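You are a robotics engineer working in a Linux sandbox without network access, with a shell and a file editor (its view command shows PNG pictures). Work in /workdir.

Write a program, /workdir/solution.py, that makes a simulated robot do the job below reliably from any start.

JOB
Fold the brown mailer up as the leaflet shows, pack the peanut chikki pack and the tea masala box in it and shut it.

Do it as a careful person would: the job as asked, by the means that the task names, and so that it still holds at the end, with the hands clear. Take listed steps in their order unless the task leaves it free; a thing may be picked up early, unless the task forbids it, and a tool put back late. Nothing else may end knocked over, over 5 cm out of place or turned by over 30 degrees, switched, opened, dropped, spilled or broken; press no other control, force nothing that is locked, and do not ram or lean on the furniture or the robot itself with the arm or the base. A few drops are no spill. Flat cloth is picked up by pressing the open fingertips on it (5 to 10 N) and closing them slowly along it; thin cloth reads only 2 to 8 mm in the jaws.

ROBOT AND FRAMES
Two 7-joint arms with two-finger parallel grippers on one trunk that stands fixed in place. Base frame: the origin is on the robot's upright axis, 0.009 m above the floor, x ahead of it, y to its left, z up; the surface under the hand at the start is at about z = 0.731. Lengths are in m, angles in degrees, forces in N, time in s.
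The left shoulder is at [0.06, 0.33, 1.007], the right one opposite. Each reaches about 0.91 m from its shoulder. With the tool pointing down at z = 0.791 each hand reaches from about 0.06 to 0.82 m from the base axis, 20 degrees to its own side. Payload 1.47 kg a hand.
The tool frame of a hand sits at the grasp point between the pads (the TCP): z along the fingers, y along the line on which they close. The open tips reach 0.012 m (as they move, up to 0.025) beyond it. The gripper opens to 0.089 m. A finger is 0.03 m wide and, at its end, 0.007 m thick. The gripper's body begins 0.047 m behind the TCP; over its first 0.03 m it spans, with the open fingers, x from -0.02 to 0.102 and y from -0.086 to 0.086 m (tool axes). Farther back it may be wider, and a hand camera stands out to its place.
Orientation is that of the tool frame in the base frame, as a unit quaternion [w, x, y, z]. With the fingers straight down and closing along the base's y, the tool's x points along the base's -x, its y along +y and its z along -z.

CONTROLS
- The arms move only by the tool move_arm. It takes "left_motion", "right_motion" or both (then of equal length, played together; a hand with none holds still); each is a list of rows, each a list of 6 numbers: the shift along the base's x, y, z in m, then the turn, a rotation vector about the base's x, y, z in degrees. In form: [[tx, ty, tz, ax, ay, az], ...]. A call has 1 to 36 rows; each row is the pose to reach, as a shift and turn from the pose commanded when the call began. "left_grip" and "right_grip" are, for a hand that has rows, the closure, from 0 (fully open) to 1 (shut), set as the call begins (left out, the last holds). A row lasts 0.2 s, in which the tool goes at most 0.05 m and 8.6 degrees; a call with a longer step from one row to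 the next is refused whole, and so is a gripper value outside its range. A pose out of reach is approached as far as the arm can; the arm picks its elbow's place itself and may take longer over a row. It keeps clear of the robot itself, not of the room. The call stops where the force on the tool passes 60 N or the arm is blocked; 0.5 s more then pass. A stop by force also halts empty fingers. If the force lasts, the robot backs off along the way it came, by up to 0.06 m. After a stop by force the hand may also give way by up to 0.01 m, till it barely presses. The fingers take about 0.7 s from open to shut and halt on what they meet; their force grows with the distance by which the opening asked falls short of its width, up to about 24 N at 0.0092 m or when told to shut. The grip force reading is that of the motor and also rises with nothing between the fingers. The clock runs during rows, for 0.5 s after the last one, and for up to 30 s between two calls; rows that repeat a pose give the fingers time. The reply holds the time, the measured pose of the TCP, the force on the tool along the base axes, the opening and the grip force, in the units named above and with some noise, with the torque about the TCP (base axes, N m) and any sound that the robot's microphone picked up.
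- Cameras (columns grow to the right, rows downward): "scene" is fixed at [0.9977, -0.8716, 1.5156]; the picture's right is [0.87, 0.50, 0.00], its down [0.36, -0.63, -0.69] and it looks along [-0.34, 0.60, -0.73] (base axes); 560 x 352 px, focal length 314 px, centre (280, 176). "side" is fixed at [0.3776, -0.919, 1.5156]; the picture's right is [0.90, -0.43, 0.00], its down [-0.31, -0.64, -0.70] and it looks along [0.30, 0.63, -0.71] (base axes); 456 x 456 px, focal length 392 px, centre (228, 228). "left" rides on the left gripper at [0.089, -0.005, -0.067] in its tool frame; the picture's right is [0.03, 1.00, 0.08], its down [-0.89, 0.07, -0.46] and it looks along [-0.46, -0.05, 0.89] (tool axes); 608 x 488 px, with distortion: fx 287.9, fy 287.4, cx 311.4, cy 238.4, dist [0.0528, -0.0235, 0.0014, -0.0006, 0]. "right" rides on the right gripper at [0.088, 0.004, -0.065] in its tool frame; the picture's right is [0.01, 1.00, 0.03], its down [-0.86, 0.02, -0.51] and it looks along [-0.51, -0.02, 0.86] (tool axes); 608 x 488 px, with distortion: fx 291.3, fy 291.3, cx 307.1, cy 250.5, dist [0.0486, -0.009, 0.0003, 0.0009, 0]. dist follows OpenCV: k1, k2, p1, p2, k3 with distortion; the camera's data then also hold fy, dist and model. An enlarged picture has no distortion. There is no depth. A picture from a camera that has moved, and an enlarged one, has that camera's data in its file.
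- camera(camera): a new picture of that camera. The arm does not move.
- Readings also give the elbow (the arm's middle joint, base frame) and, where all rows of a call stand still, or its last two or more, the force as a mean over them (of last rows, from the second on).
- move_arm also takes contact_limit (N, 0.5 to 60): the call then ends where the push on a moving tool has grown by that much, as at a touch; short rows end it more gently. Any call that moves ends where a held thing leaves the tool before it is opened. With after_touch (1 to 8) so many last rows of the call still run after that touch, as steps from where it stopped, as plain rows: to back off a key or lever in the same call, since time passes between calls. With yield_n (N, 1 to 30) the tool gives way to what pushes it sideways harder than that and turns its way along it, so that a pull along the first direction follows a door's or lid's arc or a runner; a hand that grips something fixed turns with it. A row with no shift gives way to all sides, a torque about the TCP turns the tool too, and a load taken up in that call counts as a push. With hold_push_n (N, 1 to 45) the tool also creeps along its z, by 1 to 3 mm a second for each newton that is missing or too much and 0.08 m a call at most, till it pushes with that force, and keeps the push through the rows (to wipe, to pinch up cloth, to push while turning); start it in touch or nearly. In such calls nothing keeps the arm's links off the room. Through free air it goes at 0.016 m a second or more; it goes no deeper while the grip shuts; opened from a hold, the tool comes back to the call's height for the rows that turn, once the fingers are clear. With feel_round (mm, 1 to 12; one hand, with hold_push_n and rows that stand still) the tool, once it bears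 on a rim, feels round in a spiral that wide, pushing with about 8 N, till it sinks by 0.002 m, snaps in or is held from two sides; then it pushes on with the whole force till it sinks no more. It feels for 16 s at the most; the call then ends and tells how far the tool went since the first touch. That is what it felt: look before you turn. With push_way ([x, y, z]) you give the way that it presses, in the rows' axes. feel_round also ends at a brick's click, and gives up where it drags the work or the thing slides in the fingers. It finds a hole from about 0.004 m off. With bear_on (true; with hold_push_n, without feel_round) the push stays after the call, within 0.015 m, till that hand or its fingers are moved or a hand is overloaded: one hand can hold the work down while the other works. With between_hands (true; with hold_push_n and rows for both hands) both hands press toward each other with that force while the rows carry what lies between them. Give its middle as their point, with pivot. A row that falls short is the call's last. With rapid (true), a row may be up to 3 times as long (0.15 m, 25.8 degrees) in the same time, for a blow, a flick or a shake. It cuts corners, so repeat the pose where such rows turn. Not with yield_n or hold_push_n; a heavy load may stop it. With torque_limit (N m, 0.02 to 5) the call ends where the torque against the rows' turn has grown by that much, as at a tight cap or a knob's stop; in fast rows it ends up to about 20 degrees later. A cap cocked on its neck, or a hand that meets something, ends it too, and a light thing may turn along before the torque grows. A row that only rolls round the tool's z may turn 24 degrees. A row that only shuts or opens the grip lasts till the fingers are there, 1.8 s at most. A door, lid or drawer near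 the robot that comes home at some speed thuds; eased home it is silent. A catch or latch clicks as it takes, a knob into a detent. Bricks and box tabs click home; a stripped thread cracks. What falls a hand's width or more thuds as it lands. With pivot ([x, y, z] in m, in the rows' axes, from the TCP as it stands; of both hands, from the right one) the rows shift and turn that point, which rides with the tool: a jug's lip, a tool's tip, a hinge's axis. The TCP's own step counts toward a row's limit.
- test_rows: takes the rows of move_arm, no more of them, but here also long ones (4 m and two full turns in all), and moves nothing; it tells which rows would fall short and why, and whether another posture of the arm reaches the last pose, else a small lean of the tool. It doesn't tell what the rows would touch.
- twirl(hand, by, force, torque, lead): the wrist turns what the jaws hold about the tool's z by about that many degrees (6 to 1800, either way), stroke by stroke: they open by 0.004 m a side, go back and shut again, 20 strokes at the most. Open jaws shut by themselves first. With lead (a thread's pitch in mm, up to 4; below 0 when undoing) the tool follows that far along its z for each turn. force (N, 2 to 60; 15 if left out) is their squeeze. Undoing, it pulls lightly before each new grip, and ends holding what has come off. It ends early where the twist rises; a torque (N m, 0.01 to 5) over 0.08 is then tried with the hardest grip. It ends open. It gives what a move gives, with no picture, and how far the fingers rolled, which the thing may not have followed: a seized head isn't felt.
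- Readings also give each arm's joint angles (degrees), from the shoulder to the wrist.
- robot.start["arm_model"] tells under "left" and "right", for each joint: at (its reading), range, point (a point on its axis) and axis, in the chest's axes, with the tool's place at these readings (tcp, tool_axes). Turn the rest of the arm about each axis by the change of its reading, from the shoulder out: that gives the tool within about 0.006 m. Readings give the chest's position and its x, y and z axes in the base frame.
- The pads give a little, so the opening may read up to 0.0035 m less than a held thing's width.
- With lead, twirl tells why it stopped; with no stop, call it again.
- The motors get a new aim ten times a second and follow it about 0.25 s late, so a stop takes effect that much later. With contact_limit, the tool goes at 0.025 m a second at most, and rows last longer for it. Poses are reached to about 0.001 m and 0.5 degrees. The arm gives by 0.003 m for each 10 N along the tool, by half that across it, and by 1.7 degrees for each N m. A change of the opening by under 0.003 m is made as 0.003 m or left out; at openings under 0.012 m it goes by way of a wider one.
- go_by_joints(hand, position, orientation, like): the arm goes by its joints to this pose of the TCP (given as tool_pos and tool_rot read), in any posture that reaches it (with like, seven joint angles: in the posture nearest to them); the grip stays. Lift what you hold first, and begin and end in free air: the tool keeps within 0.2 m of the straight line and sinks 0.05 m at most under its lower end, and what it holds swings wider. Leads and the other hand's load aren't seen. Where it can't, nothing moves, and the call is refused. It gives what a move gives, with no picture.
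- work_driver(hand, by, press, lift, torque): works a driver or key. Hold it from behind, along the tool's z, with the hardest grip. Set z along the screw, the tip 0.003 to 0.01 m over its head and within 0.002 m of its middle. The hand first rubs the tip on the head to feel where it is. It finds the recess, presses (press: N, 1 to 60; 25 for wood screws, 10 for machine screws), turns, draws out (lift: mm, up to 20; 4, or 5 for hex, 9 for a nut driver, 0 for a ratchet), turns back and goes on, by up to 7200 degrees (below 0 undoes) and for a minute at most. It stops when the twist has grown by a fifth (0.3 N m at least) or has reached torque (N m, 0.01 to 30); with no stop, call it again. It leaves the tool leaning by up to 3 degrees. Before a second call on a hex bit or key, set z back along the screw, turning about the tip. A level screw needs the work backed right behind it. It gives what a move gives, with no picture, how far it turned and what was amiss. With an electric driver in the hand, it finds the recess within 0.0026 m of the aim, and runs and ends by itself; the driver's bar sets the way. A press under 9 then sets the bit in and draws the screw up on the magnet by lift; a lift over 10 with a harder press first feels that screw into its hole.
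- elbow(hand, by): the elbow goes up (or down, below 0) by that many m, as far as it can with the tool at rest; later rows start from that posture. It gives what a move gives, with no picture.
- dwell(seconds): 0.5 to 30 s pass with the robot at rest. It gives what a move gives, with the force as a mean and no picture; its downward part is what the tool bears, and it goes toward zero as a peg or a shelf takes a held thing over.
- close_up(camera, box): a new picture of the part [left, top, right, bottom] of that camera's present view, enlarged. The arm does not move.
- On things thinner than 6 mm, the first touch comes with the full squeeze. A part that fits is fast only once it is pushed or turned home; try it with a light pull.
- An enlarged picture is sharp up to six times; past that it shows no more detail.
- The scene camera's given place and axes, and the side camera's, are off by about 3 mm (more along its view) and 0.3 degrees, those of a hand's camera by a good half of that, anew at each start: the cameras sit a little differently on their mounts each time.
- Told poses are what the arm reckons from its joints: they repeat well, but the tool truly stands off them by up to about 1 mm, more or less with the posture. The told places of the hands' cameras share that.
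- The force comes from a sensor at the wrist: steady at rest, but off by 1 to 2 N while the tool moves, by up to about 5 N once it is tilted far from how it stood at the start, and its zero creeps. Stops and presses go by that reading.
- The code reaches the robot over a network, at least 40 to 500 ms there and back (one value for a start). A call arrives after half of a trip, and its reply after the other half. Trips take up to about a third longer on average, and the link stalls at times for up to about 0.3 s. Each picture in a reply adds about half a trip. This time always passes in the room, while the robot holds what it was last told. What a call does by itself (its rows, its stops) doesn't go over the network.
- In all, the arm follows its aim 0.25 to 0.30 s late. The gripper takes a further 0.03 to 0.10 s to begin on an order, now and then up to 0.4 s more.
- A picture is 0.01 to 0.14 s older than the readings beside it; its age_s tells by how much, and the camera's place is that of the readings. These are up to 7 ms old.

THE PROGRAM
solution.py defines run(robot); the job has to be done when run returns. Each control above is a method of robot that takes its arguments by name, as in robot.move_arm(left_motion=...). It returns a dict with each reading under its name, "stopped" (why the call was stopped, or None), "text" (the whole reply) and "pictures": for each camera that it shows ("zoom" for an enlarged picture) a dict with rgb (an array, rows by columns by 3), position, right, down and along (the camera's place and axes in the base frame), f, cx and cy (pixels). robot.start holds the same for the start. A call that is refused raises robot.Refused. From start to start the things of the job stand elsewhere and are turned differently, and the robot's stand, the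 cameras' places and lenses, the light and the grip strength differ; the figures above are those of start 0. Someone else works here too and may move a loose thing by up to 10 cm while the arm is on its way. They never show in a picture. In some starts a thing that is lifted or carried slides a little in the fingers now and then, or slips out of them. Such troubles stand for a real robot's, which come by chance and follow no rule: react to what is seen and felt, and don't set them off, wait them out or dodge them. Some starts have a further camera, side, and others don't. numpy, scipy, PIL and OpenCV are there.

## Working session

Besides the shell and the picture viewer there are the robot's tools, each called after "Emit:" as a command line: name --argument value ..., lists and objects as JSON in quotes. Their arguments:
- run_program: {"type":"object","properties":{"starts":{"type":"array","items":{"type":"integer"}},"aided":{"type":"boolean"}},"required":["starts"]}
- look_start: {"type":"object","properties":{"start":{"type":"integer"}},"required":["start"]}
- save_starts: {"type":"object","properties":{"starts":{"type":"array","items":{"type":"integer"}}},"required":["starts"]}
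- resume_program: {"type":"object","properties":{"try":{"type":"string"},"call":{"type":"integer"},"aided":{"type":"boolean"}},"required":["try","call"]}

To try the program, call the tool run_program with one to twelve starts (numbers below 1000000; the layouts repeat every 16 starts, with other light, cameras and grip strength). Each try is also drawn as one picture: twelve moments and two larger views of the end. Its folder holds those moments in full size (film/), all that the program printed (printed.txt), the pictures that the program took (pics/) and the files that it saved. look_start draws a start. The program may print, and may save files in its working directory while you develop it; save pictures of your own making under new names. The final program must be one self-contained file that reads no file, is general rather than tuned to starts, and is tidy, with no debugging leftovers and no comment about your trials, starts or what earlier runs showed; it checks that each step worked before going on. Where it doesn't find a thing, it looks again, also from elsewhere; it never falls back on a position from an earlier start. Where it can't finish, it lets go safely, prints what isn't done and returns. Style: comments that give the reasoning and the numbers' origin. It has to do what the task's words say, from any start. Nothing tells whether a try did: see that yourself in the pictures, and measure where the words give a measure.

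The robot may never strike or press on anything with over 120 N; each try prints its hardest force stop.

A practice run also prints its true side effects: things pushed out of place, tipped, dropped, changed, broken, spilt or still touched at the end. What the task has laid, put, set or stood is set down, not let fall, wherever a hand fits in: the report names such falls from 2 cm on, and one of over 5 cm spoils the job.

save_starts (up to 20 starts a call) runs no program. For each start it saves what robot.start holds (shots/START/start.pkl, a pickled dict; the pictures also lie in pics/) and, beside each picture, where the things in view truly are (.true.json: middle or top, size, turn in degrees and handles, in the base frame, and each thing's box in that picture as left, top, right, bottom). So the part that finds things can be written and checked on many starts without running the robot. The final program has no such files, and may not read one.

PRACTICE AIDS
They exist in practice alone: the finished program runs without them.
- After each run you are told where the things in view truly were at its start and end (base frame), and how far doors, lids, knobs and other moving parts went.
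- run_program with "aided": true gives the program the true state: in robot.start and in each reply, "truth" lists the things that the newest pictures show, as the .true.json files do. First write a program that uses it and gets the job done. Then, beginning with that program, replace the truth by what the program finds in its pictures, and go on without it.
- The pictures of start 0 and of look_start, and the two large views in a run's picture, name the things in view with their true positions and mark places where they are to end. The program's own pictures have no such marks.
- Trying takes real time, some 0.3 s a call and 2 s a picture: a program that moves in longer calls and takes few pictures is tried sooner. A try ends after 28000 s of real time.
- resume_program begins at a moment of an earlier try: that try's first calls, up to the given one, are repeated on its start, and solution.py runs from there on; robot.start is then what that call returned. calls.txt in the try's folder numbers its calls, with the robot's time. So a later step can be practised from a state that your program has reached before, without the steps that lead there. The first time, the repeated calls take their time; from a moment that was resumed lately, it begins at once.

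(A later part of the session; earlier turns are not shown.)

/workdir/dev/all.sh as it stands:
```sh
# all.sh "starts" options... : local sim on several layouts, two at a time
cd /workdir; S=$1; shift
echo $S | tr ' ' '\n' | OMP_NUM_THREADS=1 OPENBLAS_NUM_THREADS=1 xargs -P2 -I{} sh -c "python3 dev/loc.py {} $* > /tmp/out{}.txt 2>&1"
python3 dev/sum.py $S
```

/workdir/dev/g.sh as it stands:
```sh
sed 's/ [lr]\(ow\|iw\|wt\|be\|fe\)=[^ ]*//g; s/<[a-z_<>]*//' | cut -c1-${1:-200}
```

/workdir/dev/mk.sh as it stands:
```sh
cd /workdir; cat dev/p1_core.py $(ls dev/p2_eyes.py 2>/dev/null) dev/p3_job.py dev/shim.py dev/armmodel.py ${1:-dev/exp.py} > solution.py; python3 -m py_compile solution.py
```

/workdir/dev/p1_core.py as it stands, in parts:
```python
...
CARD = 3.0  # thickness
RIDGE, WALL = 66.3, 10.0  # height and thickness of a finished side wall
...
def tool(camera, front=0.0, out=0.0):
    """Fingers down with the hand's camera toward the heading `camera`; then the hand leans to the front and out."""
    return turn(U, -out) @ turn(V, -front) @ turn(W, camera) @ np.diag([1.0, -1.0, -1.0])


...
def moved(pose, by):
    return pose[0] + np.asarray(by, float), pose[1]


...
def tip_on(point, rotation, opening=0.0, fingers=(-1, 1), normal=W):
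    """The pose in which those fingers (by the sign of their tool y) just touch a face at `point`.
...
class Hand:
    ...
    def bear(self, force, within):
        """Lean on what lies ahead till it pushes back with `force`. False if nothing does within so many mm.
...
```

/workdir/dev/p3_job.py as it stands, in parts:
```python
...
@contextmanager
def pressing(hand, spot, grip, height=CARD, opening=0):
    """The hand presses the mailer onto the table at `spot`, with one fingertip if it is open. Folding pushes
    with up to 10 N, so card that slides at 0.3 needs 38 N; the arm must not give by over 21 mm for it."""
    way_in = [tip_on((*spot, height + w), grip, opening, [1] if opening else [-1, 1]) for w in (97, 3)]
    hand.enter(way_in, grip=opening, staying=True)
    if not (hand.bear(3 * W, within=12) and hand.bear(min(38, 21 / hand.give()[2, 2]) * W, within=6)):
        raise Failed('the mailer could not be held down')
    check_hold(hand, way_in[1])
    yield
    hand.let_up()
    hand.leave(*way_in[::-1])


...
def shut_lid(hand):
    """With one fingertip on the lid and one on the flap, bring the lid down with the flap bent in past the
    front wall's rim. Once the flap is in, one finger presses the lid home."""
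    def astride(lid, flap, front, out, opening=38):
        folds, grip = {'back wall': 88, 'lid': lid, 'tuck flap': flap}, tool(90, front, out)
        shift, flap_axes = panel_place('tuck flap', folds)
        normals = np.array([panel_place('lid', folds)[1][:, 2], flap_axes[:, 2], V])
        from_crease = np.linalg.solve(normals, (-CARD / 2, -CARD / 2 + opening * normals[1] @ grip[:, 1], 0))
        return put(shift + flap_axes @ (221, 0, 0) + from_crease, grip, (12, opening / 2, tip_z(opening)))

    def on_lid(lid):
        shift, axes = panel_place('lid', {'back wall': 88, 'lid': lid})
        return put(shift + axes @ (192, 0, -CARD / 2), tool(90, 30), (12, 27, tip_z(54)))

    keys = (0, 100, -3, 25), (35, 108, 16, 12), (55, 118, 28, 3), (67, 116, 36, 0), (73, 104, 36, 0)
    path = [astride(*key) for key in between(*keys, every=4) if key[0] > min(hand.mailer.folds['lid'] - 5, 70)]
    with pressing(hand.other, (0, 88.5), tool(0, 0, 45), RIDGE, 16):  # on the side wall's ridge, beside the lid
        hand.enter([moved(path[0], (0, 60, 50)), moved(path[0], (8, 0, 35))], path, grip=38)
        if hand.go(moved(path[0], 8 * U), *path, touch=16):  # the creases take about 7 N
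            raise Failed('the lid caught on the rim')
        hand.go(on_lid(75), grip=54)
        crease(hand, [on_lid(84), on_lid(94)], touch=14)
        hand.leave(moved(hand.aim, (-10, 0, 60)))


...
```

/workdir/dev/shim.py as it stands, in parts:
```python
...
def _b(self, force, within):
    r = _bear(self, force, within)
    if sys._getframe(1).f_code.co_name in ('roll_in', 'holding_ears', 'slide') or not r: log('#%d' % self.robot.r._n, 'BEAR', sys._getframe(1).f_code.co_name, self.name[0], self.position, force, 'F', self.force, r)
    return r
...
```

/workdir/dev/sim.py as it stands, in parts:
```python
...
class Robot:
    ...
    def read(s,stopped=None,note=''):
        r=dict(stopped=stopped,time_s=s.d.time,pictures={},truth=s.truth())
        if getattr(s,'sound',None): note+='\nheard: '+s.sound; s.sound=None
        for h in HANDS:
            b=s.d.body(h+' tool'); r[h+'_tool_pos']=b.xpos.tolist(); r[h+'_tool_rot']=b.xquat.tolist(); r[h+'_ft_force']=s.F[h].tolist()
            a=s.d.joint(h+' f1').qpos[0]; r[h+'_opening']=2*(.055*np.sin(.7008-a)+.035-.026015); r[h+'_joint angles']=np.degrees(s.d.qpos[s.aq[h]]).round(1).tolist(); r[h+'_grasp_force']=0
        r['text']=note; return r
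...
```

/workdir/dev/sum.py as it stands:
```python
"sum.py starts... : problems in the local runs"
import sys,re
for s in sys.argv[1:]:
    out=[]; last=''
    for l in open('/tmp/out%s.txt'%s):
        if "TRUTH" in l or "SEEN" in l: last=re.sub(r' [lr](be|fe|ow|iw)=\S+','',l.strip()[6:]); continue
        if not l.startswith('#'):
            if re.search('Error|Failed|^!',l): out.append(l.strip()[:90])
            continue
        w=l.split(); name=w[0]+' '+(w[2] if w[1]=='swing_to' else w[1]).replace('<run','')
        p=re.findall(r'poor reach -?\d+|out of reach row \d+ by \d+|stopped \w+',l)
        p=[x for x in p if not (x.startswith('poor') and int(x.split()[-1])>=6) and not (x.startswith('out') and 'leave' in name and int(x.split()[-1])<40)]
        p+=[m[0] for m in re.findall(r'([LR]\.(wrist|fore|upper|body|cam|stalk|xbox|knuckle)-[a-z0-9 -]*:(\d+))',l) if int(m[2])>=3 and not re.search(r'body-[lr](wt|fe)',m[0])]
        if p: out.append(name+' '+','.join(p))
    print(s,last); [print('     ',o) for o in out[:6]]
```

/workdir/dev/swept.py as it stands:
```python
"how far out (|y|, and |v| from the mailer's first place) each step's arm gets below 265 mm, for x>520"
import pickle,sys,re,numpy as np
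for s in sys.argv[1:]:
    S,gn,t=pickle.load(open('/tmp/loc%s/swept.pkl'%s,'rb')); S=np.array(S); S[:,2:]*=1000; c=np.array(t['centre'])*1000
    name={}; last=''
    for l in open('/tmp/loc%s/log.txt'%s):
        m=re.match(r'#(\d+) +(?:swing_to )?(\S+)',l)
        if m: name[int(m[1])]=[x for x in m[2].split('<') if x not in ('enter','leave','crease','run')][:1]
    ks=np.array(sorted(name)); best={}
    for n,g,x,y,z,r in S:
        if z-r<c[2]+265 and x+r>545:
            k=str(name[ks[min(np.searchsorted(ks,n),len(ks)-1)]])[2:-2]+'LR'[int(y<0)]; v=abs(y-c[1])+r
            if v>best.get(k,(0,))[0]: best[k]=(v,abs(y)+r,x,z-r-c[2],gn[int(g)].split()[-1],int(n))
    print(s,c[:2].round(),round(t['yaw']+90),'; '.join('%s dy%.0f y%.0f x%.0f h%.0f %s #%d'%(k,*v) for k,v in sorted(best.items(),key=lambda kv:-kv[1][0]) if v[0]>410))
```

```bash
cd /workdir; for s in 5 18 20; do echo == $s; grep -h "slide\|PACK\|GOAL\|fold_up\|NOTE" runs/037_start$s/log.txt | sed "s/\['stopped.*//; s/ err.*//" | sh dev/g.sh 120 | grep -v "swing_to\|^#[12] "; done
```

```text
== 5
#3  fold_up r [-142.6  178.1  330.3] F [-0.2  0.1 -0.1] o88.8  
  PACK p #42 [ 147.7 -184.2    0. ] 99 [81.7 38.2 18.9]
#46  slide r [140.5 184.5  45.7] F [-0.8  0.5  2. ] o0.0 ["stopped in row 10 (right hand): the force on the tool changed
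#48 BEAR slide r [140.3 184.7  45.5] [0. 0. 6.] F [-0.2  0.4  5.8] True
#49  slide r [152.4 308.3  45.3] F [ 1.  -2.4  4.1] o0.0  
  PACK p #58 [ 159.4 -307.3    0. ] 99 [81.8 38.1 18.9]
  GOAL [139.4 332.3   0. ]
#62  slide r [153.1 307.   45.7] F [ 0.1 -0.2  0.4] o0.0 ["stopped in row 10 (right hand): the force on the tool changed
#63 BEAR slide r [153.2 307.1  45.5] [0. 0. 6.] F [-0.7  0.1  6.1] True
#64  slide r [133.5 330.8  45.5] F [ 1.3 -1.6  5.3] o0.0  
  PACK p #70 [ 140.3 -330.7    0. ] 99 [81.7 38.1 18.9]
  PACK t #78 [-157.9  195.1    0. ] 113 [81.4 46.  19. ]
#82  slide l [-164.3  194.    49.4] F [-0.2  0.2  1. ] o0.0 ["stopped in row 9 (left hand): the force on the tool change
#83 BEAR slide l [-164.9  195.2   49.2] [0. 0. 6.] F [0.5 0.  5.5] True
#84  slide l [-47.2 310.3  48.9] F [-1.2  0.1  5.4] o0.0  
  PACK t #93 [-41.5 308.8   0. ] 113 [81.5 44.5 19. ]
  GOAL [-61.5 333.8   0. ]
#97  slide l [-47.9 308.9  49.3] F [-0.2 -0.3  0.7] o0.0 ["stopped in row 9 (left hand): the force on the tool changed b
#98 BEAR slide l [-48.1 309.   49.1] [0. 0. 6.] F [-0.6 -0.2  5.2] True
#99  slide l [-67.1 333.   49.1] F [ 0.9 -0.6  5. ] o0.0  
  PACK t #105 [-61.6 331.1   0. ] 113 [83.9 45.3 19.1]
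#111  fold_up l [-32.3 244.5  27.8] F [2.5 0.2 4. ] o0.0  
#112  fold_up l [-33.3 257.4  27.6] F [-1.4 -2.7  5.9] o0.0  
  NOTE Stopped, as end. Not done: folding the mailer up, packing it, shutting it.
== 18
#3  fold_up r [-169.7  540.3  330. ] F [-0.4 -0.1  0. ] o89.0  
  PACK p #43 [  95.8 -253.1    0. ] 89 [86.6 40.  19. ]
#47  slide r [ 89.4 253.2  45.5] F [0.2 0.1 0.2] o0.0 ["stopped in row 10 (right hand): the force on the tool changed by
#48 BEAR slide r [ 89.5 253.1  45.3] [0. 0. 6.] F [-0.3  0.5  5.2] True
#49  slide r [113.6 311.   45.4] F [0.3 0.8 4.5] o0.0  
  PACK p #58 [ 120.7 -311.     0. ] 89 [86.5 40.1 19.1]
  GOAL [100.7 336.    0. ]
#62  slide r [114.5 311.3  45.4] F [ 0.2 -0.5  0.1] o0.0 ["stopped in row 11 (right hand): the force on the tool changed
#63 BEAR slide r [114.1 311.3  45.3] [0. 0. 6.] F [1.4 0.4 5. ] True
#64  slide r [ 93.9 333.9  45.2] F [ 1.2 -2.1  4.3] o0.0  
  PACK p #70 [ 100.4 -333.6    0. ] 89 [86.4 40.1 19.1]
  PACK t #76 [124.9 277.6   0. ] 112 [80.4 44.9 19.4]
#80  slide l [118.4 277.4  45.5] F [0.2 0.  0.5] o0.0 ["stopped in row 10 (left hand): the force on the tool changed by 
#81 BEAR slide l [118.3 277.9  45.3] [0. 0. 6.] F [-0.1 -0.1  5.3] True
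#82  slide l [113.7 289.6  45.5] F [ 0.7 -1.5  4.8] o0.0  
  PACK t #91 [119.2 287.4   0. ] 112 [80.4 45.  19.4]
  GOAL [ 99.2 312.4   0. ]
#95  slide l [112.4 287.2  45.5] F [ 0.4 -0.1  0.6] o0.0 ["stopped in row 11 (left hand): the force on the tool changed 
#97 BEAR slide l [112.6 287.2  45.2] [0. 0. 6.] F [-1.   0.1  7. ] True
#98  slide l [ 93.3 312.   45.2] F [ 1.2 -0.8  6.4] o0.0  
  PACK t #104 [ 99.4 312.1   0. ] 112 [80.4 44.9 19.3]
#111  fold_up l [-32.1 245.2  25.6] F [3.  0.6 4.7] o0.0  
#112  fold_up l [-34.1 258.   25.2] F [-0.2 -2.6  4. ] o0.0  
  NOTE Stopped, as end. Not done: folding the mailer up, packing it, shutting it.
== 20
#3  fold_up r [-164.1  222.1  329.8] F [0.1 0.  0. ] o88.9  
  PACK p #42 [-51.9 394.7   0. ] 105 [86.4 39.7 18.9]
  GOAL [-71.9 419.7   0. ]
#46  slide l [-58.1 394.5  44. ] F [ 0.1 -0.1  0.4] o0.0 ["stopped in row 11 (left hand): the force on the tool changed 
#47 BEAR slide l [-58.1 394.5  43.8] [0. 0. 6.] F [-1.  -0.6  5.8] True
#48  slide l [-78.2 420.3  44.1] F [1.  0.9 4.6] o0.0  
  PACK p #54 [-71.9 420.2   0. ] 105 [86.4 40.  18.9]
  PACK t #58 [ 150.4 -219.7    0. ] 79 [77.5 43.3 19.2]
#62  slide r [144.3 219.8  36.1] F [0.  0.1 0.2] o0.0  
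#64 BEAR slide r [140.8 220.9  28.3] [0. 0. 6.] F [-0.   0.2  0.4] False
  NOTE Trying the tea masala box again: the tea masala box was not felt.
  PACK t #75 [ 104.9 -275.9    0. ] 77 [76.9 43.3 19.1]
#79  slide r [ 98.6 276.2  48.2] F [ 0.3 -0.4  0.4] o0.0 ["stopped in row 9 (right hand): the force on the tool changed 
#81 BEAR slide r [ 98.5 276.1  48. ] [0. 0. 6.] F [-0.2 -0.2  6. ] True
#82  slide r [142.7 299.   48.1] F [-1.  -0.9  6.2] o0.0  
  PACK t #91 [ 148.8 -298.9    0. ] 77 [76.9 43.3 19.1]
  GOAL [128.8 323.9   0. ]
#95  slide r [141.8 298.6  48.2] F [ 0.1 -0.3  0.4] o0.0 ["stopped in row 9 (right hand): the force on the tool changed 
#96 BEAR slide r [142.2 298.8  48.1] [0. 0. 6.] F [-0.5 -0.2  5.6] True
#97  slide r [122.4 322.6  48. ] F [ 0.9 -0.8  4.8] o0.0  
  PACK t #103 [ 129.  -323.1    0. ] 77 [77.  43.3 19.1]
#109  fold_up l [-32.1 245.1  27.3] F [ 2.3 -0.2  3.6] o0.0  
#110  fold_up l [-33.5 257.2  26.9] F [-1.  -3.6  5.8] o0.0  
  NOTE Stopped, as end. Not done: folding the mailer up, packing it, shutting it.
```

```bash
cd /workdir; sh dev/mk.sh; time sh dev/all.sh "5 18" eyes=1; grep -h "NOTE\|^t " /tmp/out5.txt /tmp/out18.txt; grep -h "press_home\|BEAR" /tmp/out18.txt | sh dev/g.sh 150 | head -20
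```

```text
5 830 bw=66 fw=67 lwt=82(+42) rlw=4 | [575.2   9.5 749.7] 14.5 err [ 0.   0.1 -0.3] 0.0
      #29 survey stopped touch
      #44 slide stopped touch
      #59 slide stopped touch
      #74 slide stopped touch
      #97 slide stopped touch
      #114 slide stopped touch
18 546 bw=64 fw=72 llw=5 rwt=89(+43) | [581.   96.8 749.7] -1.4 err [ 0.  -0.1 -0.3] 0.1
      #3 look<find_blank out of reach row 7 by 5
      #29 survey stopped touch
      #46 slide stopped touch
      #67 slide stopped touch
      #491 slide stopped touch
      #538 slide stopped touch
  NOTE Trying the left outer wall again: the tabs did not click.
  NOTE Trying the left outer wall again: the walls did not come upright.
  NOTE Trying the left outer wall again: the walls did not come upright.
  NOTE Trying the left outer wall again: the walls did not come upright.
  NOTE Stopped, as the left outer wall could not be folded. Not done: folding the mailer up, packing it, shutting it.
t 1281.7799999835138
  NOTE Trying the right outer wall again: the tabs did not click.
  NOTE Trying the right outer wall again: the walls did not come upright.
  NOTE Trying the right outer wall again: the walls did not come upright.
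  NOTE Trying the right outer wall again: the walls did not come upright.
  NOTE Stopped, as the right outer wall could not be folded. Not done: folding the mailer up, packing it, shutting it.
t 859.299999993504
#47 BEAR slide r [ 87.9 255.3  44.9] [0. 0. 6.] F [-0.6  0.6  5.7] True
#68 BEAR slide l [117.1 276.8  46.9] [0. 0. 6.] F [-0.7  0.5  5.5] True
#325 BEAR holding_ears l [-7.5 90.  42.5] [ 0.  0. 30.] F [ 1.6 -1.4 10.6] False
#345  press_home r [-2.9 90.3 42.3] F [-0.5 -1.6 -0.1] o12.3  R.pad-row:16 R.pad-riw:10
#374  press_home r [-2.8 89.1 41.6] F [-0.  -0.5 -0.3] o12.1  R.pad-row:17 R.body-rwt:1 R.pad-riw:17
#402  press_home r [-2.7 89.1 41.6] F [ 0.  -0.4 -0. ] o12.1  R.pad-row:17 R.body-rwt:1 R.pad-riw:17
#443 BEAR holding_ears l [-6.5 89.2 42.1] [ 0.  0. 30.] F [ 4.3 -0.2 10.7] False
#475 BEAR holding_ears l [-6.6 89.  41.9] [ 0.  0. 30.] F [ 3.8 -0.1  9.4] False
#492 BEAR slide r [ 75.7 269.4  44.9] [0. 0. 6.] F [-0.7  0.5  5.7] True
#522 BEAR holding_ears l [-7.  88.9 41.5] [ 0.  0. 30.] F [ 3.9 -0.1  9.3] False
#539 BEAR slide r [ 77.9 274.   44.9] [0. 0. 6.] F [-0.7  0.5  5.7] True
real	2m20.388s
user	3m54.004s
sys	0m0.841s
```

```bash
cd /workdir; sed -i "s/('roll_in', 'holding_ears', 'slide')/('press_home', 'holding_ears', 'slide')/" dev/shim.py; grep -n "click" -B6 -A6 dev/sim.py | cut -c1-250 | head -60; grep -A8 "^#34[0-5]" /tmp/out18.txt | sh dev/g.sh 190 | head -12
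```

```text
118-                mujoco.mj_step(m,d,5)
119-            for n_,k in (('left',1),('right',-1)):
120-                e=m.equality(n_+' latch').id
121-                if not d.eq_active[e]:
122-                    b=d.body(n_+' inner wall'); c=d.body('base'); loc=np.array([0,k*.2235,0]); p=c.xmat.reshape(3,3).T@(b.xpos+b.xmat.reshape(3,3)@loc-c.xpos)
123-                    if .0845<k*p[1]<.089 and p[2]<.0041:
124:                        m.eq_data[e,:3]=loc; m.eq_data[e,3:6]=p; d.eq_active[e]=1; s.sound='click, click'
125-            if d.eq_active[-2:].all() and min(d.body(h+' tool').xpos[2] for h in HANDS)>.92:
126-                for n_ in ('front wall','back wall'): j=m.joint(n_); j.range[0]=min(1.55,max(j.range[0],d.joint(n_).qpos[0])+.001)
127-            s.F={h:np.zeros(3) for h in HANDS}; f6=np.zeros(6); G=d.contact.geom
128-            for i in np.nonzero(s.side[G].sum(1))[0] if d.ncon else []:
129-                mujoco.mj_contactForce(m,d,i,f6); F=d.contact.frame[i].reshape(3,3).T@f6[:3]; a,b=G[i]
130-                if s.side[a]: s.F[HANDS[s.side[a]-1]]-=F
#340  roll_in r [-1.3 80.6 43.5] F [ 1.  -0.1  5.3] o23.0  R.pad-row:12 R.pad-riw:9
#341  roll_in r [-2.8 89.3 44. ] F [-0.7  0.  -0.4] o9.1  R.pad-row:26 R.pad-riw:24
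#345  press_home r [-2.9 90.3 42.3] F [-0.5 -1.6 -0.1] o12.3  R.pad-row:16 R.pad-riw:10
#356  roll_in r [-2.7 89.8 41.6] F [-0.1 -0.   0.1] o26.2  R.body-rwt:1
#357  leave r [-129.9  260.   230. ] F [0. 0. 0.] o26.2  R.pad-riw:5 R.pad-row:4 R.pad-rwt:2
#361  roll_in r [ -0.9 106.8  77.2] F [-0.2  2.5  1.3] o50.2  R.pad-row:3
#362  roll_in r [-0.7 83.5 56.7] F [-0.2  1.8  2.3] o50.4  R.pad-row:7 R.pad-riw:12
#363  roll_in r [-1.6 80.4 53.1] F [-0.2  1.3 -0.5] o46.4  R.pad-row:6 R.pad-riw:3
#364  roll_in r [-1.7 77.2 51.2] F [-0.   0.9  0.3] o42.3  R.pad-row:5 R.pad-riw:2
#365  roll_in r [-2.  76.  47.8] F [-0.   0.8  0.2] o37.4  R.pad-row:6 R.pad-riw:2
#366  roll_in r [-1.7 76.2 45.2] F [0.3 2.2 1.4] o32.8  R.pad-row:4 R.pad-riw:2
```

```bash
cd /workdir; sed -i "s/if .0845<k\*p\[1\]<.089 and p\[2\]<.0041:/s.tab=getattr(s,'tab',{}); s.tab[n_]=p*1000\n                    if .0845<k*p[1]<.089 and p[2]<.0041:/" dev/sim.py
sed -i "s/'F', self.force, r)$/'F', self.force, r, 'o%.1f' % self.opening, vars(self.robot.r).get('tab', {}).get(self.name, ''))/" dev/shim.py; sh dev/mk.sh; python3 dev/loc.py 18 until=300 since=280 | sh dev/g.sh 170 | grep press_home
```

```text
#284 BEAR press_home r [-2.6 89.2 43.3] [ 0.  0. 15.] F [ 0.7 -1.7 13.6] True o9.1 [ -0. -87.   6.]
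#285 BEAR press_home r [-2.5 89.2 42.4] [ 0.  0. 26.] F [ 0.3 -1.  23.8] True o9.3 [ -0.  -87.    5.6]
#287  press_home r [-3.  88.2 42.6] F [-0.  -0.8  0.1] o12.5  R.pad-row:17 R.pad-riw:16
#289 BEAR press_home r [-3.2 88.2 41.1] [0. 0. 8.] F [ 0.1 -0.1  7.6] True o12.4 [  0.  -84.    5.3]
#290 BEAR press_home r [-3.3 88.2 40.9] [ 0.  0. 13.] F [ 0.2 -0.1 12.4] True o12.4 [  0.  -84.    5.2]
#291 BEAR press_home r [-3.4 88.2 40.7] [ 0.  0. 18.] F [ 0.2 -0.1 17.4] True o12.3 [ -0.  -84.    5.2]
#292 BEAR press_home r [-3.5 88.2 40.5] [ 0.  0. 23.] F [ 0.1 -0.  22.4] True o12.3 [ -0.  -84.    5.2]
#293 BEAR press_home r [-3.6 88.2 40.3] [ 0.  0. 28.] F [ 0.1  0.  27.4] True o12.2 [  0.  -83.9   5.2]
#294 BEAR press_home r [-3.7 88.2 40. ] [ 0.  0. 33.] F [ 0.1  0.  32.5] True o12.2 [ -0.  -83.9   5.2]
#295 BEAR press_home r [-3.8 88.2 39.9] [ 0.  0. 38.] F [ 0.   0.1 37.4] True o12.2 [ -0.  -83.9   5.2]
#296 BEAR press_home r [-3.8 88.3 39.7] [ 0.  0. 43.] F [ 0.   0.  42.6] True o12.2 [  0.  -83.8   5.1]
#296 BEAR press_home r [-3.8 88.3 39.7] [ 0.  0. 48.] F [ 0.   0.  42.6] True o12.2 [  0.  -83.8   5.1]
```

```bash
cd /workdir; sed -i "s/and p\[2\]<.0041:/and p[2]<.0057:/" dev/sim.py; sed -i "s/|stopped \\\\w+/|stopped [^t]\\\\w+/" dev/sum.py; time sh dev/all.sh "5 18" eyes=1; grep -h "NOTE\|^t " /tmp/out5.txt /tmp/out18.txt
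```

```text
5 638 bw=90 fw=89 llw=92(+5) lwt=91(+19) l=85(-5) rlw=84(-4) rwt=90(+19) tf=88 | [606.4  -3.1 749.7] -3.5 err [-0.   0.1 -0.3] 0.0
      #596 crease<sweep R.body-rlw:3
18 561 bw=90 fw=89 llw=90 lwt=91(+20) l=87(-3) rlw=91 rwt=91(+19) tf=88 | [571.8  92.  749.7] -2.8 err [ 0.  -0.  -0.3] -0.1
      #3 look<find_blank out of reach row 7 by 5
      #519 crease<sweep L.body-llw:4
  NOTE Trying the lid again: something is in the way of the right hand.
t 1042.0199999891834
  NOTE Trying the lid again: something is in the way of the left hand.
t 932.8199999917655
real	2m23.318s
user	4m14.544s
sys	0m0.640s
```

```bash
cd /workdir; grep -B14 -A22 "NOTE" /tmp/out18.txt | sh dev/g.sh 170 | grep -v look
```

```text
  SEEN #515 bw=89 fw=88 llw=97(+13) tf=59 | [566.5  98.8 749.7] -2.4 err [ 0.1 -0.1 -0.3] -0.0
#519  crease r [ 19.7  62.6 124.4] F [-1.3  2.9 -1. ] o-0.0  R.finger-rlw:4 L.body-llw:4 R.pad-rlw:10
#521  leave r [-130.   259.9  230. ] F [0. 0. 0.] o-0.0  R.finger-rlw:3 R.pad-rlw:2
#523  holding_box l [-54.5  54.3  64.5] F [0. 0. 0.] o18.0  L.pad-fw:0
#524  leave l [-130.   259.9  230. ] F [0. 0. 0.] o18.0  L.knuckle-llw:1
  SEEN #528 bw=89 fw=89 llw=96(+16) rlw=91(+8) tf=58 | [567.3 100.6 749.7] -2.8 err [ 0.2 -0.2 -0.3] 0.0
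#531  enter l [  1.2 114.1 156.4] F [-2.   0.7  5.4] o16.7 [' stopped touch'] L.finger-llw:8
#532  back_out l [  1.  113.8 155.3] F [-1.5  0.4  3.5] o27.2  L.finger-llw:5
#533  leave l [-130.2  259.5  226.9] F [0. 0. 0.] o26.7  L.finger-llw:2
  SEEN #536 bw=89 fw=89 llw=90(+6) rlw=91(+8) tf=58 | [567.3 100.6 749.7] -2.8 err [ 0.2 -0.2 -0.3] 0.1
  NOTE Trying the lid again: something is in the way of the left hand.
#539  enter l [ -0.  113.9  81.3] F [0. 0. 0.] o16.0  L.finger-llw:1
  SEEN #547 bw=89 fw=89 llw=90(+6) rlw=91(+8) tf=58 | [567.3 100.7 749.7] -2.8 err [ 0.2 -0.1 -0.3] 0.0
#551  shut_lid r [-43.4 -11.6 101.3] F [1.8 0.4 2.8] o38.7  R.finger-tf:8 R.pad-tf:5 R.pad-lid:9
#552  shut_lid r [-47.8 -11.6  95.7] F [1.7 0.6 2.8] o54.6  R.pad-lid:3 R.finger-lid:2
#553  crease r [-52.6 -11.7  70.7] F [-0.2  1.1  2.6] o54.4  R.finger-lid:4 R.pad-lid:0
#555  leave r [-130.  260.  230.] F [0. 0. 0.] o54.0  R.finger-lid:1
  SEEN #561 bw=90 fw=89 llw=90 l=87(-3) rlw=91 tf=88 | [571.8  92.  749.7] -2.8 err [ 0.  -0.  -0.3] -0.1
t 932.8199999917655
```

```bash
cd /workdir; python3 - <<'E'
s=open('dev/p3_job.py').read()
s=s.replace("def pressing(hand, spot, grip, height=CARD, opening=0):","def pressing(hand, spot, grip, height=CARD, opening=0, approach=(0, 0, 94)):")
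s=s.replace("""    way_in = [tip_on((*spot, height + w), grip, opening, [1] if opening else [-1, 1]) for w in (97, 3)]
""","""    above = tip_on((*spot, height + 3), grip, opening, [1] if opening else [-1, 1])
    way_in = [moved(above, approach), above]
""")
s=s.replace("    with pressing(hand.other, (0, 88.5), tool(0, 0, 45), RIDGE, 16):  # on the side wall's ridge, beside the lid","    with pressing(hand.other, (0, 88.5), tool(0, 0, 45), RIDGE, 16, (-35, 35, 80)):  # on the ridge, beside the lid")
open('dev/p3_job.py','w').write(s)
E
sh dev/mk.sh; time sh dev/all.sh "8 20 28 29"; grep -h "NOTE\|^t " /tmp/out{8,20,28,29}.txt; python3 dev/swept.py 8 20 28 29
```

```text
8 572 bw=91 fw=91 llw=87 lwt=71 l=51 rlw=87 rwt=72 tf=62 | [625.4   1.5 735. ] 0.6
20 558 bw=91 fw=90 llw=87 lwt=71 l=52 rlw=87 rwt=71 tf=62 | [627.8 -31.2 731. ] -1.7
      #457 crease<sweep R.body-rlw:3
28 548 bw=91 fw=91 llw=87 lwt=71 l=51 rlw=87 rwt=72 tf=62 | [612.   14.5 736. ] 0.2
29 470 bw=89 fw=89 llw=89 lwt=72 l=91 rlw=88 rwt=73 tf=87 | [600.7 -38.9 737. ] -0.9
  NOTE Trying the lid again: it is not folded as it should be.
  NOTE Trying the lid again: it is not folded as it should be.
  NOTE Trying the lid again: it is not folded as it should be.
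  NOTE Trying the lid again: it is not folded as it should be.
  NOTE Stopped, as the lid could not be folded. Not done: shutting it.
t 1049.3999999890088
  NOTE Trying the lid again: it is not folded as it should be.
  NOTE Trying the lid again: it is not folded as it should be.
  NOTE Trying the lid again: it is not folded as it should be.
  NOTE Trying the lid again: it is not folded as it should be.
  NOTE Stopped, as the lid could not be folded. Not done: shutting it.
t 1025.5599999895726
  NOTE Trying the lid again: it is not folded as it should be.
  NOTE Trying the lid again: it is not folded as it should be.
  NOTE Trying the lid again: it is not folded as it should be.
  NOTE Trying the lid again: it is not folded as it should be.
  NOTE Stopped, as the lid could not be folded. Not done: shutting it.
t 1006.4799999900237
  NOTE Trying the lid again: the lid caught on the rim.
t 877.6599999930698
8 [594. -42.] 13 pressingL dy473 y431 x621 h256 wrist #125; sweepL dy468 y426 x675 h260 wrist #470; pinchL dy440 y398 x608 h261 wrist #118; sweepR dy425 y467 x693 h260 wrist #450; flatten_wingL dy423 y381 x678 h218 wrist #123; slideR dy422 y464 x508 h234 fore #55; lookR dy422 y464 x508 h234 fore #56; BEARR dy418 y460 x495 h237 fore #54; pinchR dy415 y457 x659 h265 wrist #428; holding_boxR dy414 y456 x593 h251 wrist #435
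20 [603. -73.] -20 sweepL dy459 y386 x701 h260 wrist #455; pressingR dy441 y514 x629 h250 wrist #110; sweepR dy433 y506 x678 h260 wrist #435; raise_outer_wallL dy426 y353 x510 h262 wrist #258; move_inL dy426 y353 x692 h144 xbox #376; holding_boxR dy417 y490 x568 h264 wrist #420; pinchR dy416 y489 x641 h252 wrist #413
28 [593. -21.] 10 pressingL dy467 y446 x607 h265 wrist #100; sweepL dy460 y439 x671 h260 wrist #446; pinchL dy435 y414 x606 h264 wrist #93; sweepR dy433 y454 x681 h260 wrist #426; pinchR dy421 y442 x645 h262 wrist #404; holding_boxR dy421 y442 x577 h254 wrist #411; flatten_wingL dy416 y395 x675 h218 wrist #98; slideR dy413 y434 x531 h206 fore #27; lookR dy413 y434 x531 h207 fore #28
29 [589. -74.] 17 pressingL dy474 y400 x602 h265 wrist #71; sweepL dy469 y395 x668 h260 wrist #415; pinchL dy442 y368 x602 h264 wrist #64; flatten_wingL dy424 y350 x672 h218 wrist #69; sweepR dy423 y497 x688 h260 wrist #395; pinchR dy413 y487 x655 h265 wrist #373; holding_boxR dy413 y487 x589 h251 wrist #380
real	2m58.930s
user	5m49.600s
sys	0m0.541s
```

```bash
cd /workdir; grep -m1 -B9 -A9 "NOTE" /tmp/out8.txt | sh dev/g.sh 170 | grep -v look;  grep -m1 -B7 -A9 "NOTE" /tmp/out29.txt | sh dev/g.sh 170 | grep -v look; grep -h "shut_lid\|crease" runs/036_start{5,14,15}/log.txt | grep "shut_lid" | cut -c1-200
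```

```text
  SEEN #490 bw=89 fw=89 llw=83 rlw=79 tf=58 | [595.2 -23.9 735. ] 2.0
#494  shut_lid l [-44.5 -11.9 100.1] F [0.5 0.4 1.5] o38.8  L.finger-tf:7 L.pad-tf:5 L.pad-lid:5
#495  shut_lid l [-48.4 -11.8  94.8] F [1.1 0.4 1.9] o54.5  L.finger-tf:2 L.pad-lid:2 L.finger-lid:2
#496  crease l [-52.3 -12.   74.7] F [-2.3  2.2  9.2] o55.1  L.finger-lid:10 L.finger-tf:2
#498  leave l [-130.  260.  230.] F [0. 0. 0.] o54.0  L.finger-lid:9 L.finger-tf:1 L.pad-lid:1
  SEEN #503 bw=91 fw=90 llw=87 l=51 rlw=87 tf=57 | [609.4 -17.2 735. ] 1.7
  NOTE Trying the lid again: it is not folded as it should be.
  SEEN #513 bw=90 fw=89 llw=87 l=50 rlw=87 tf=57 | [609.4 -17.2 735. ] 1.7
#517  shut_lid l [-44.4 -11.9 100.2] F [0.8 0.1 1.5] o37.7  L.finger-tf:10 L.finger-lid:8
#518  shut_lid l [-49.5 -12.3  94.3] F [0. 0. 0.] o54.0  L.finger-lid:2 L.finger-tf:2
#519  crease l [-52.9 -12.8  76.5] F [-4.   2.7 12.1] o55.4  L.finger-tf:4 L.finger-lid:10
#521  leave l [-130.  260.  230.] F [0. 0. 0.] o54.0  L.finger-lid:8 L.finger-tf:4
  SEEN #526 bw=91 fw=91 llw=87 l=52 rlw=87 tf=62 | [613.3 -10.9 735. ] 1.8
#440 BEAR bear_again r [-14.8 117.7  37.8] [ 0.   0.  33.5] F [0.2 1.1 0.6] False o15.9 [ -0.  -85.9   5.1]
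#440  shut_lid l [-38.8 -12.2 107.1] F [-0.4  0.5  3. ] o38.4 [' stopped touch']
#441  back_out l [-39.2 -12.2 105.2] F [0.1 0.  0.1] o48.4
#443  back_out r [-15.1 116.9  37.3] F [-0.   0.2 -0.1] o25.9  R.finger-row:2
  SEEN #447 bw=89 fw=89 llw=85 l=30 rlw=85 tf=63 | [597.4 -45.7 737. ] 1.4
  NOTE Trying the lid again: the lid caught on the rim.
  SEEN #457 bw=89 fw=89 llw=85 l=30 rlw=85 tf=62 | [597.4 -45.7 737. ] 1.4
#461  shut_lid l [-45.  -12.   99.1] F [0. 0. 0.] o38.0  L.finger-tf:8 L.pad-tf:11
#462  shut_lid l [-49.4 -12.   93.4] F [0. 0. 0.] o54.0  L.finger-fw:2
#463  crease l [-53.  -12.1  70.6] F [-0.8  0.7  2.6] o54.3  L.finger-lid:3
#465  leave l [-130.  260.  230.] F [0. 0. 0.] o54.0  L.finger-lid:1
  SEEN #470 bw=89 fw=89 llw=89 l=91 rlw=88 tf=87 | [600.7 -38.9 737. ] -0.9
#424  shut_lid<run l [-45.6 -12.7  99.6] F [-3.6  0.4  1.7] o37  
#425  shut_lid<run l [-47.9 -10.8  94.3] F [1.4 2.1 2.1] o55  
#426  shut_lid<run l [-53.  -11.7  70. ] F [-0.   1.1  2. ] o55  
#415  shut_lid<run r [-43.3 -12.6 100.5] F [ 2.9 -1.8  1.3] o39  
#416  shut_lid<run r [-47.  -11.6  95.2] F [ 3.9 -0.6  2.3] o55  
#417  shut_lid<run r [-53.1 -11.6  69.4] F [ 1.2 -0.1  1.6] o55  
#421  shut_lid<run l [-46.  -12.3  98.8] F [-2.8  0.3  0.8] o38  
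#422  shut_lid<run l [-48.8 -12.4  93.9] F [ 1.6 -1.   0.8] o55  
#423  shut_lid<run l [-53.4 -12.5  69.7] F [ 0.1 -1.7  1.3] o55  
```

```bash
cd /workdir; grep -n "def pressing" -A16 dev/old/p3_job.py; grep -n "RIDGE" dev/old/p3_job.py; for s in 5 14 15; do tail -22 runs/036_start$s/log.txt | grep -v swing_to | sh dev/g.sh 200 | tail -9; done
```

```text
#406  look l [-49.5 144.6 330.4] F [ 0.3 -0.5 -1. ] o89  
  SEEN #408 bw=89 fw=87 llw=90 rlw=90 tf=63 | [607.5  -2.2 749.4] -0.9 err [ 0.5  0.7 -0.1] -0.4 
#410  holding_box r [-55.   55.7  64.5] F [-0.1 -0.1 -0.1] o18  
  SEEN #421 bw=89 fw=89 llw=90 rlw=90 tf=63 | [607.4  -2.  749.4] -1.0 err [ 0.6  1.2 -0.1] 0.1 
#424  shut_lid l [-45.6 -12.7  99.6] F [-3.6  0.4  1.7] o37  
#425  shut_lid l [-47.9 -10.8  94.3] F [1.4 2.1 2.1] o55  
#426  shut_lid l [-53.  -11.7  70. ] F [-0.   1.1  2. ] o55  
#430  look l [-50.6 143.5 330. ] F [-0.3 -0.  -0.6] o89  
  SEEN #432 bw=92 fw=89 llw=90 l=88 rlw=90 tf=88 | [607.4  -2.4 749.4] -1.0 err [ 0.5  0.7 -0.1] 0.2 
#398  look r [-38.5 148.1 329.8] F [0.1 0.1 0.2] o89  
  SEEN #400 bw=88 fw=89 llw=92 rlw=89 tf=63 | [578.6  -8.  740.4] -3.5 err [-0.  -0.7 -1.1] -0.0 
#402  holding_box l [-54.   56.8  64.5] F [ 0.  -0.2  0. ] o18  
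  SEEN #412 bw=88 fw=90 llw=92 rlw=89 tf=63 | [578.9  -8.  740.4] -3.5 err [ 0.2 -0.8 -1.1] -0.0 
#415  shut_lid r [-43.3 -12.6 100.5] F [ 2.9 -1.8  1.3] o39  
#416  shut_lid r [-47.  -11.6  95.2] F [ 3.9 -0.6  2.3] o55  
#417  shut_lid r [-53.1 -11.6  69.4] F [ 1.2 -0.1  1.6] o55  
#421  look r [-38.1 147.6 330.1] F [-0.4  0.3  0.1] o89  
  SEEN #423 bw=92 fw=89 llw=92 l=88 rlw=89 tf=88 | [578.5  -7.7 740.4] -3.5 err [-0.1 -0.6 -1.1] 0.1 
#403  look l [-95.6 119.1 330.1] F [ 0.8 -0.9 -1. ] o89  
  SEEN #405 bw=88 fw=91 llw=90 l=1(+3) rlw=91 tf=62 | [587.6  37.3 749.1] -20.9 err [-1.3  0.7  0.6] 0.1 
#407  holding_box r [-53.7  54.7  65. ] F [ 0.  -0.2 -0.1] o18  
  SEEN #418 bw=88 fw=88 llw=90 l=2(+3) rlw=91 tf=62 | [587.3  36.4 749.1] -20.9 err [-1.   0.5  0.6] 0.0 
#421  shut_lid l [-46.  -12.3  98.8] F [-2.8  0.3  0.8] o38  
#422  shut_lid l [-48.8 -12.4  93.9] F [ 1.6 -1.   0.8] o55  
#423  shut_lid l [-53.4 -12.5  69.7] F [ 0.1 -1.7  1.3] o55  
#427  look l [-95.7 117.8 330.2] F [ 0.1 -0.3 -0.5] o89  
  SEEN #429 bw=92 fw=88 llw=90 l=86(-4) rlw=91 tf=89 | [587.3  36.3 749.1] -20.9 err [-0.9  0.1  0.6] -0.1 
```

```bash
cd /workdir; grep -n "def press\|def hold" -A12 dev/old/p3_job.py | head -40; grep -n "88.5" -B2 -A3 dev/old/p3_job.py; python3 dev/loc.py 8 v=2 since=478 until=497 | sh dev/g.sh 170 | grep -v "look\|SEEN\|PACK"
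```

```text
6:def holding(hand, spot, grip, height=CARD, opening=0, seen=True):
7-    """The hand presses the blank down at `spot` while the other one works."""
8-    way_in = [tip_on(np.array([*spot, height + w]), W, grip, opening, [1] if opening else [-1, 1]) for w in (97, 3)]
9-    for _ in range(3):
10-        hand.enter(way_in, grip=opening, staying=True)
11-        held = hand.bear(3 * W, within=12) and hand.bear(min(38, 21 / hand.give()[2, 2]) * W, within=6)
12-        if seen:
13-            see_mailer(hand.other)
14-        if held and np.linalg.norm(hand.pose[0] - way_in[1][0]) < 12:
15-            break
16-        hand.let_up()
17-        hand.leave(moved(hand.aim, 100 * W))
18-    else:
--
169:def holding_ears(hand):
170-    helper, walls = hand.other, np.array([hand.mailer.folds['front wall'], hand.mailer.folds['back wall']])
171-    pose, opening = on_the_ears(walls, 0)
172-    above = [moved(pose, (-50, 0, 90)), moved(pose, (0, 0, 15))]
173-    helper.enter(above, grip=opening)
174-    for part in np.linspace(0, 1, 6):
175-        pose, opening = on_the_ears(walls, part)
176-        helper.go(pose, grip=opening, step=6); SPY('pressed', ('scene', 'left', 'right'))
177-    pinch = tips_at((8, 89.5, 31), tool(0, 35), CARD)
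178-    way_in = [moved(pinch, (-60, 0, 110)), moved(pinch, (-15, 0, 55)), pinch]
179-    hand.enter(way_in, grip=24, staying=True)
180-    hand.go(pinch, grip=0, settle=2)
181-    helper.leave(moved(pose, (-3, 0, 30)), above[0])
--
238:def holding_pack(place, rotation, pack):
239-    """The pose that holds the pack with the middle of its underside at `place`, turned by `rotation` from along u."""
240-    return tips_at(place + rotation @ (2, 0, 6), rotation @ tool(180, 15), pack.size[1])
241-
242-
243-def where_is(hand, pack):
244-    """The pack's place as the hand sees it, and the heading of the end over which its camera has more room."""
245-    place = hand.axes.T @ (pack.origin - hand.mailer.origin)
246-    inward = (hand.side * pack.yaw + 160) % 180 - 160 - hand.side * hand.mailer.yaw
247-    camera = place + 115 * heading(inward)
248-    return place, inward + 180 * (camera[1] < 150 and -80 < camera[0] < 90 and inward < -35)
249-
#481 swing_to enter r [-130.  260.  230.] F [0. 0. 0.] o18.0 ['poor reach 25 [ 10. -10.  -4. 128.  -1.  62.   4.]']
#482  enter r [-35.  149.  161.3] F [0. 0. 0.] o16.0
#483  enter r [ -0.  114.   81.3] F [0. 0. 0.] o16.0
#484  bear r [ -0.6 114.   79.6] F [0. 0. 0.] o16.0
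#485  bear r [ -1.  114.   78.5] F [0.  0.1 1. ] o16.1  R.finger-rwt:0
#486  bear r [ -1.  114.2  78.3] F [ 0.1 -0.   2.3] o16.3  R.finger-rwt:2
#487  bear r [ -1.2 115.9  76.3] F [ 0.5  2.6 26.8] o19.6  R.finger-rwt:26
#488  bear r [ -1.2 116.8  75.7] F [ 0.3  1.3 31. ] o20.5  R.finger-rwt:30
#491 swing_to enter l [-129.9  260.   230.1] F [0. 0. 0.] o88.9 ['poor reach 25 [ 50. -14. -34. 129.  -9.  62. 112.]']
#492  enter l [ 43.4  59.7 240.7] F [0. 0. 0.] o38.0
#493  enter l [ 51.4  -0.3 225.7] F [0. 0. 0.] o38.0
#494  shut_lid l [-44.5 -11.9 100.1] F [0.5 0.4 1.5] o38.8  L.finger-tf:7 L.pad-tf:5 L.pad-lid:5
#495  shut_lid l [-48.4 -11.8  94.8] F [1.1 0.4 1.9] o54.5  L.finger-tf:2 L.pad-lid:2 L.finger-lid:2
#496  crease l [-52.3 -12.   74.7] F [-2.3  2.2  9.2] o55.1  L.finger-lid:10 L.finger-tf:2
t 921.759999992027
```

```bash
cd /workdir; grep -n "RIDGE\|66\.\|shut_lid" dev/old/exp.py dev/old/p3_job.py | cut -c1-200; sed -n '/^def shut_lid/,$p' dev/old/p3_job.py | tail -14
```

```text
dev/old/exp.py:40:    with holding(near, (0, 88.5), tool(0, 0, 45), RIDGE, 16): shut_lid(far); did(far, lid=91, tuck_flap=89)
dev/old/p3_job.py:366:def shut_lid(hand):
    def on_lid(lid):
        shift, axes = panel_place('lid', {'back wall': 88, 'lid': lid})
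        return put(shift + axes @ (192, 0, -CARD / 2), tool(90, 30), (12, 27, tip_z(54)))

    path = [over_the_crease(*key) for key in between((0, 100, -3, 25), (35, 108, 16, 12), (55, 118, 28, 3), (67, 116, 36, 0), (73, 104, 36, 0), every=4)]
    hand.enter([moved(path[0], (0, 60, 50)), moved(path[0], (8, 0, 35))], path, grip=38)
    if hand.go(moved(path[0], 8 * U), *path, contact_limit=16):
        hand.leave(moved(hand.aim, (-10, 20, 70)))
        return
    SPY('entered')
    hand.go(on_lid(75), grip=54)
    hand.go(on_lid(84), on_lid(94), contact_limit=14); SPY('down')
    hand.robot.dwell(seconds=4)
    hand.leave(moved(hand.aim, (-10, 0, 60)))
```

```bash
cd /workdir; sed -i "s/m.eq_data\[e,3:6\]=p;/m.eq_data[e,3:6]=(p[0],p[1],.0036);/" dev/sim.py; python3 - <<'E'
s=open('dev/p3_job.py').read()
s=s.replace("opening=0, approach=(0, 0, 94)):","opening=0, approach=(0, 0, 94), force=38):")
s=s.replace("hand.bear(min(38, 21 /","hand.bear(min(force, 21 /")
s=s.replace("    with pressing(hand.other, (0, 88.5), tool(0, 0, 45), RIDGE, 16, (-35, 35, 80)):  # on the ridge, beside the lid","    # Only a side wall's ridge stays free of the lid; the finger comes to it from the front, past the wing.\n    with pressing(hand.other, (0, 88.5), tool(0, 0, 45), RIDGE, opening=16, approach=(-35, 35, 80), force=26):")
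open('dev/p3_job.py','w').write(s)
E
sh dev/mk.sh; time sh dev/all.sh "8 29"; grep -h "NOTE\|^t " /tmp/out{8,29}.txt
```

```text
8 504 bw=89 fw=89 llw=88 lwt=84 l=91 rlw=89 rwt=74 tf=87 | [595.5 -17.2 735. ] 1.4
29 449 bw=89 fw=89 llw=87 lwt=84 l=91 rlw=88 rwt=85 tf=88 | [589.8 -55.  737. ] 2.0
t 931.3599999918
t 839.679999993968
real	1m23.463s
user	2m39.581s
sys	0m0.388s
```

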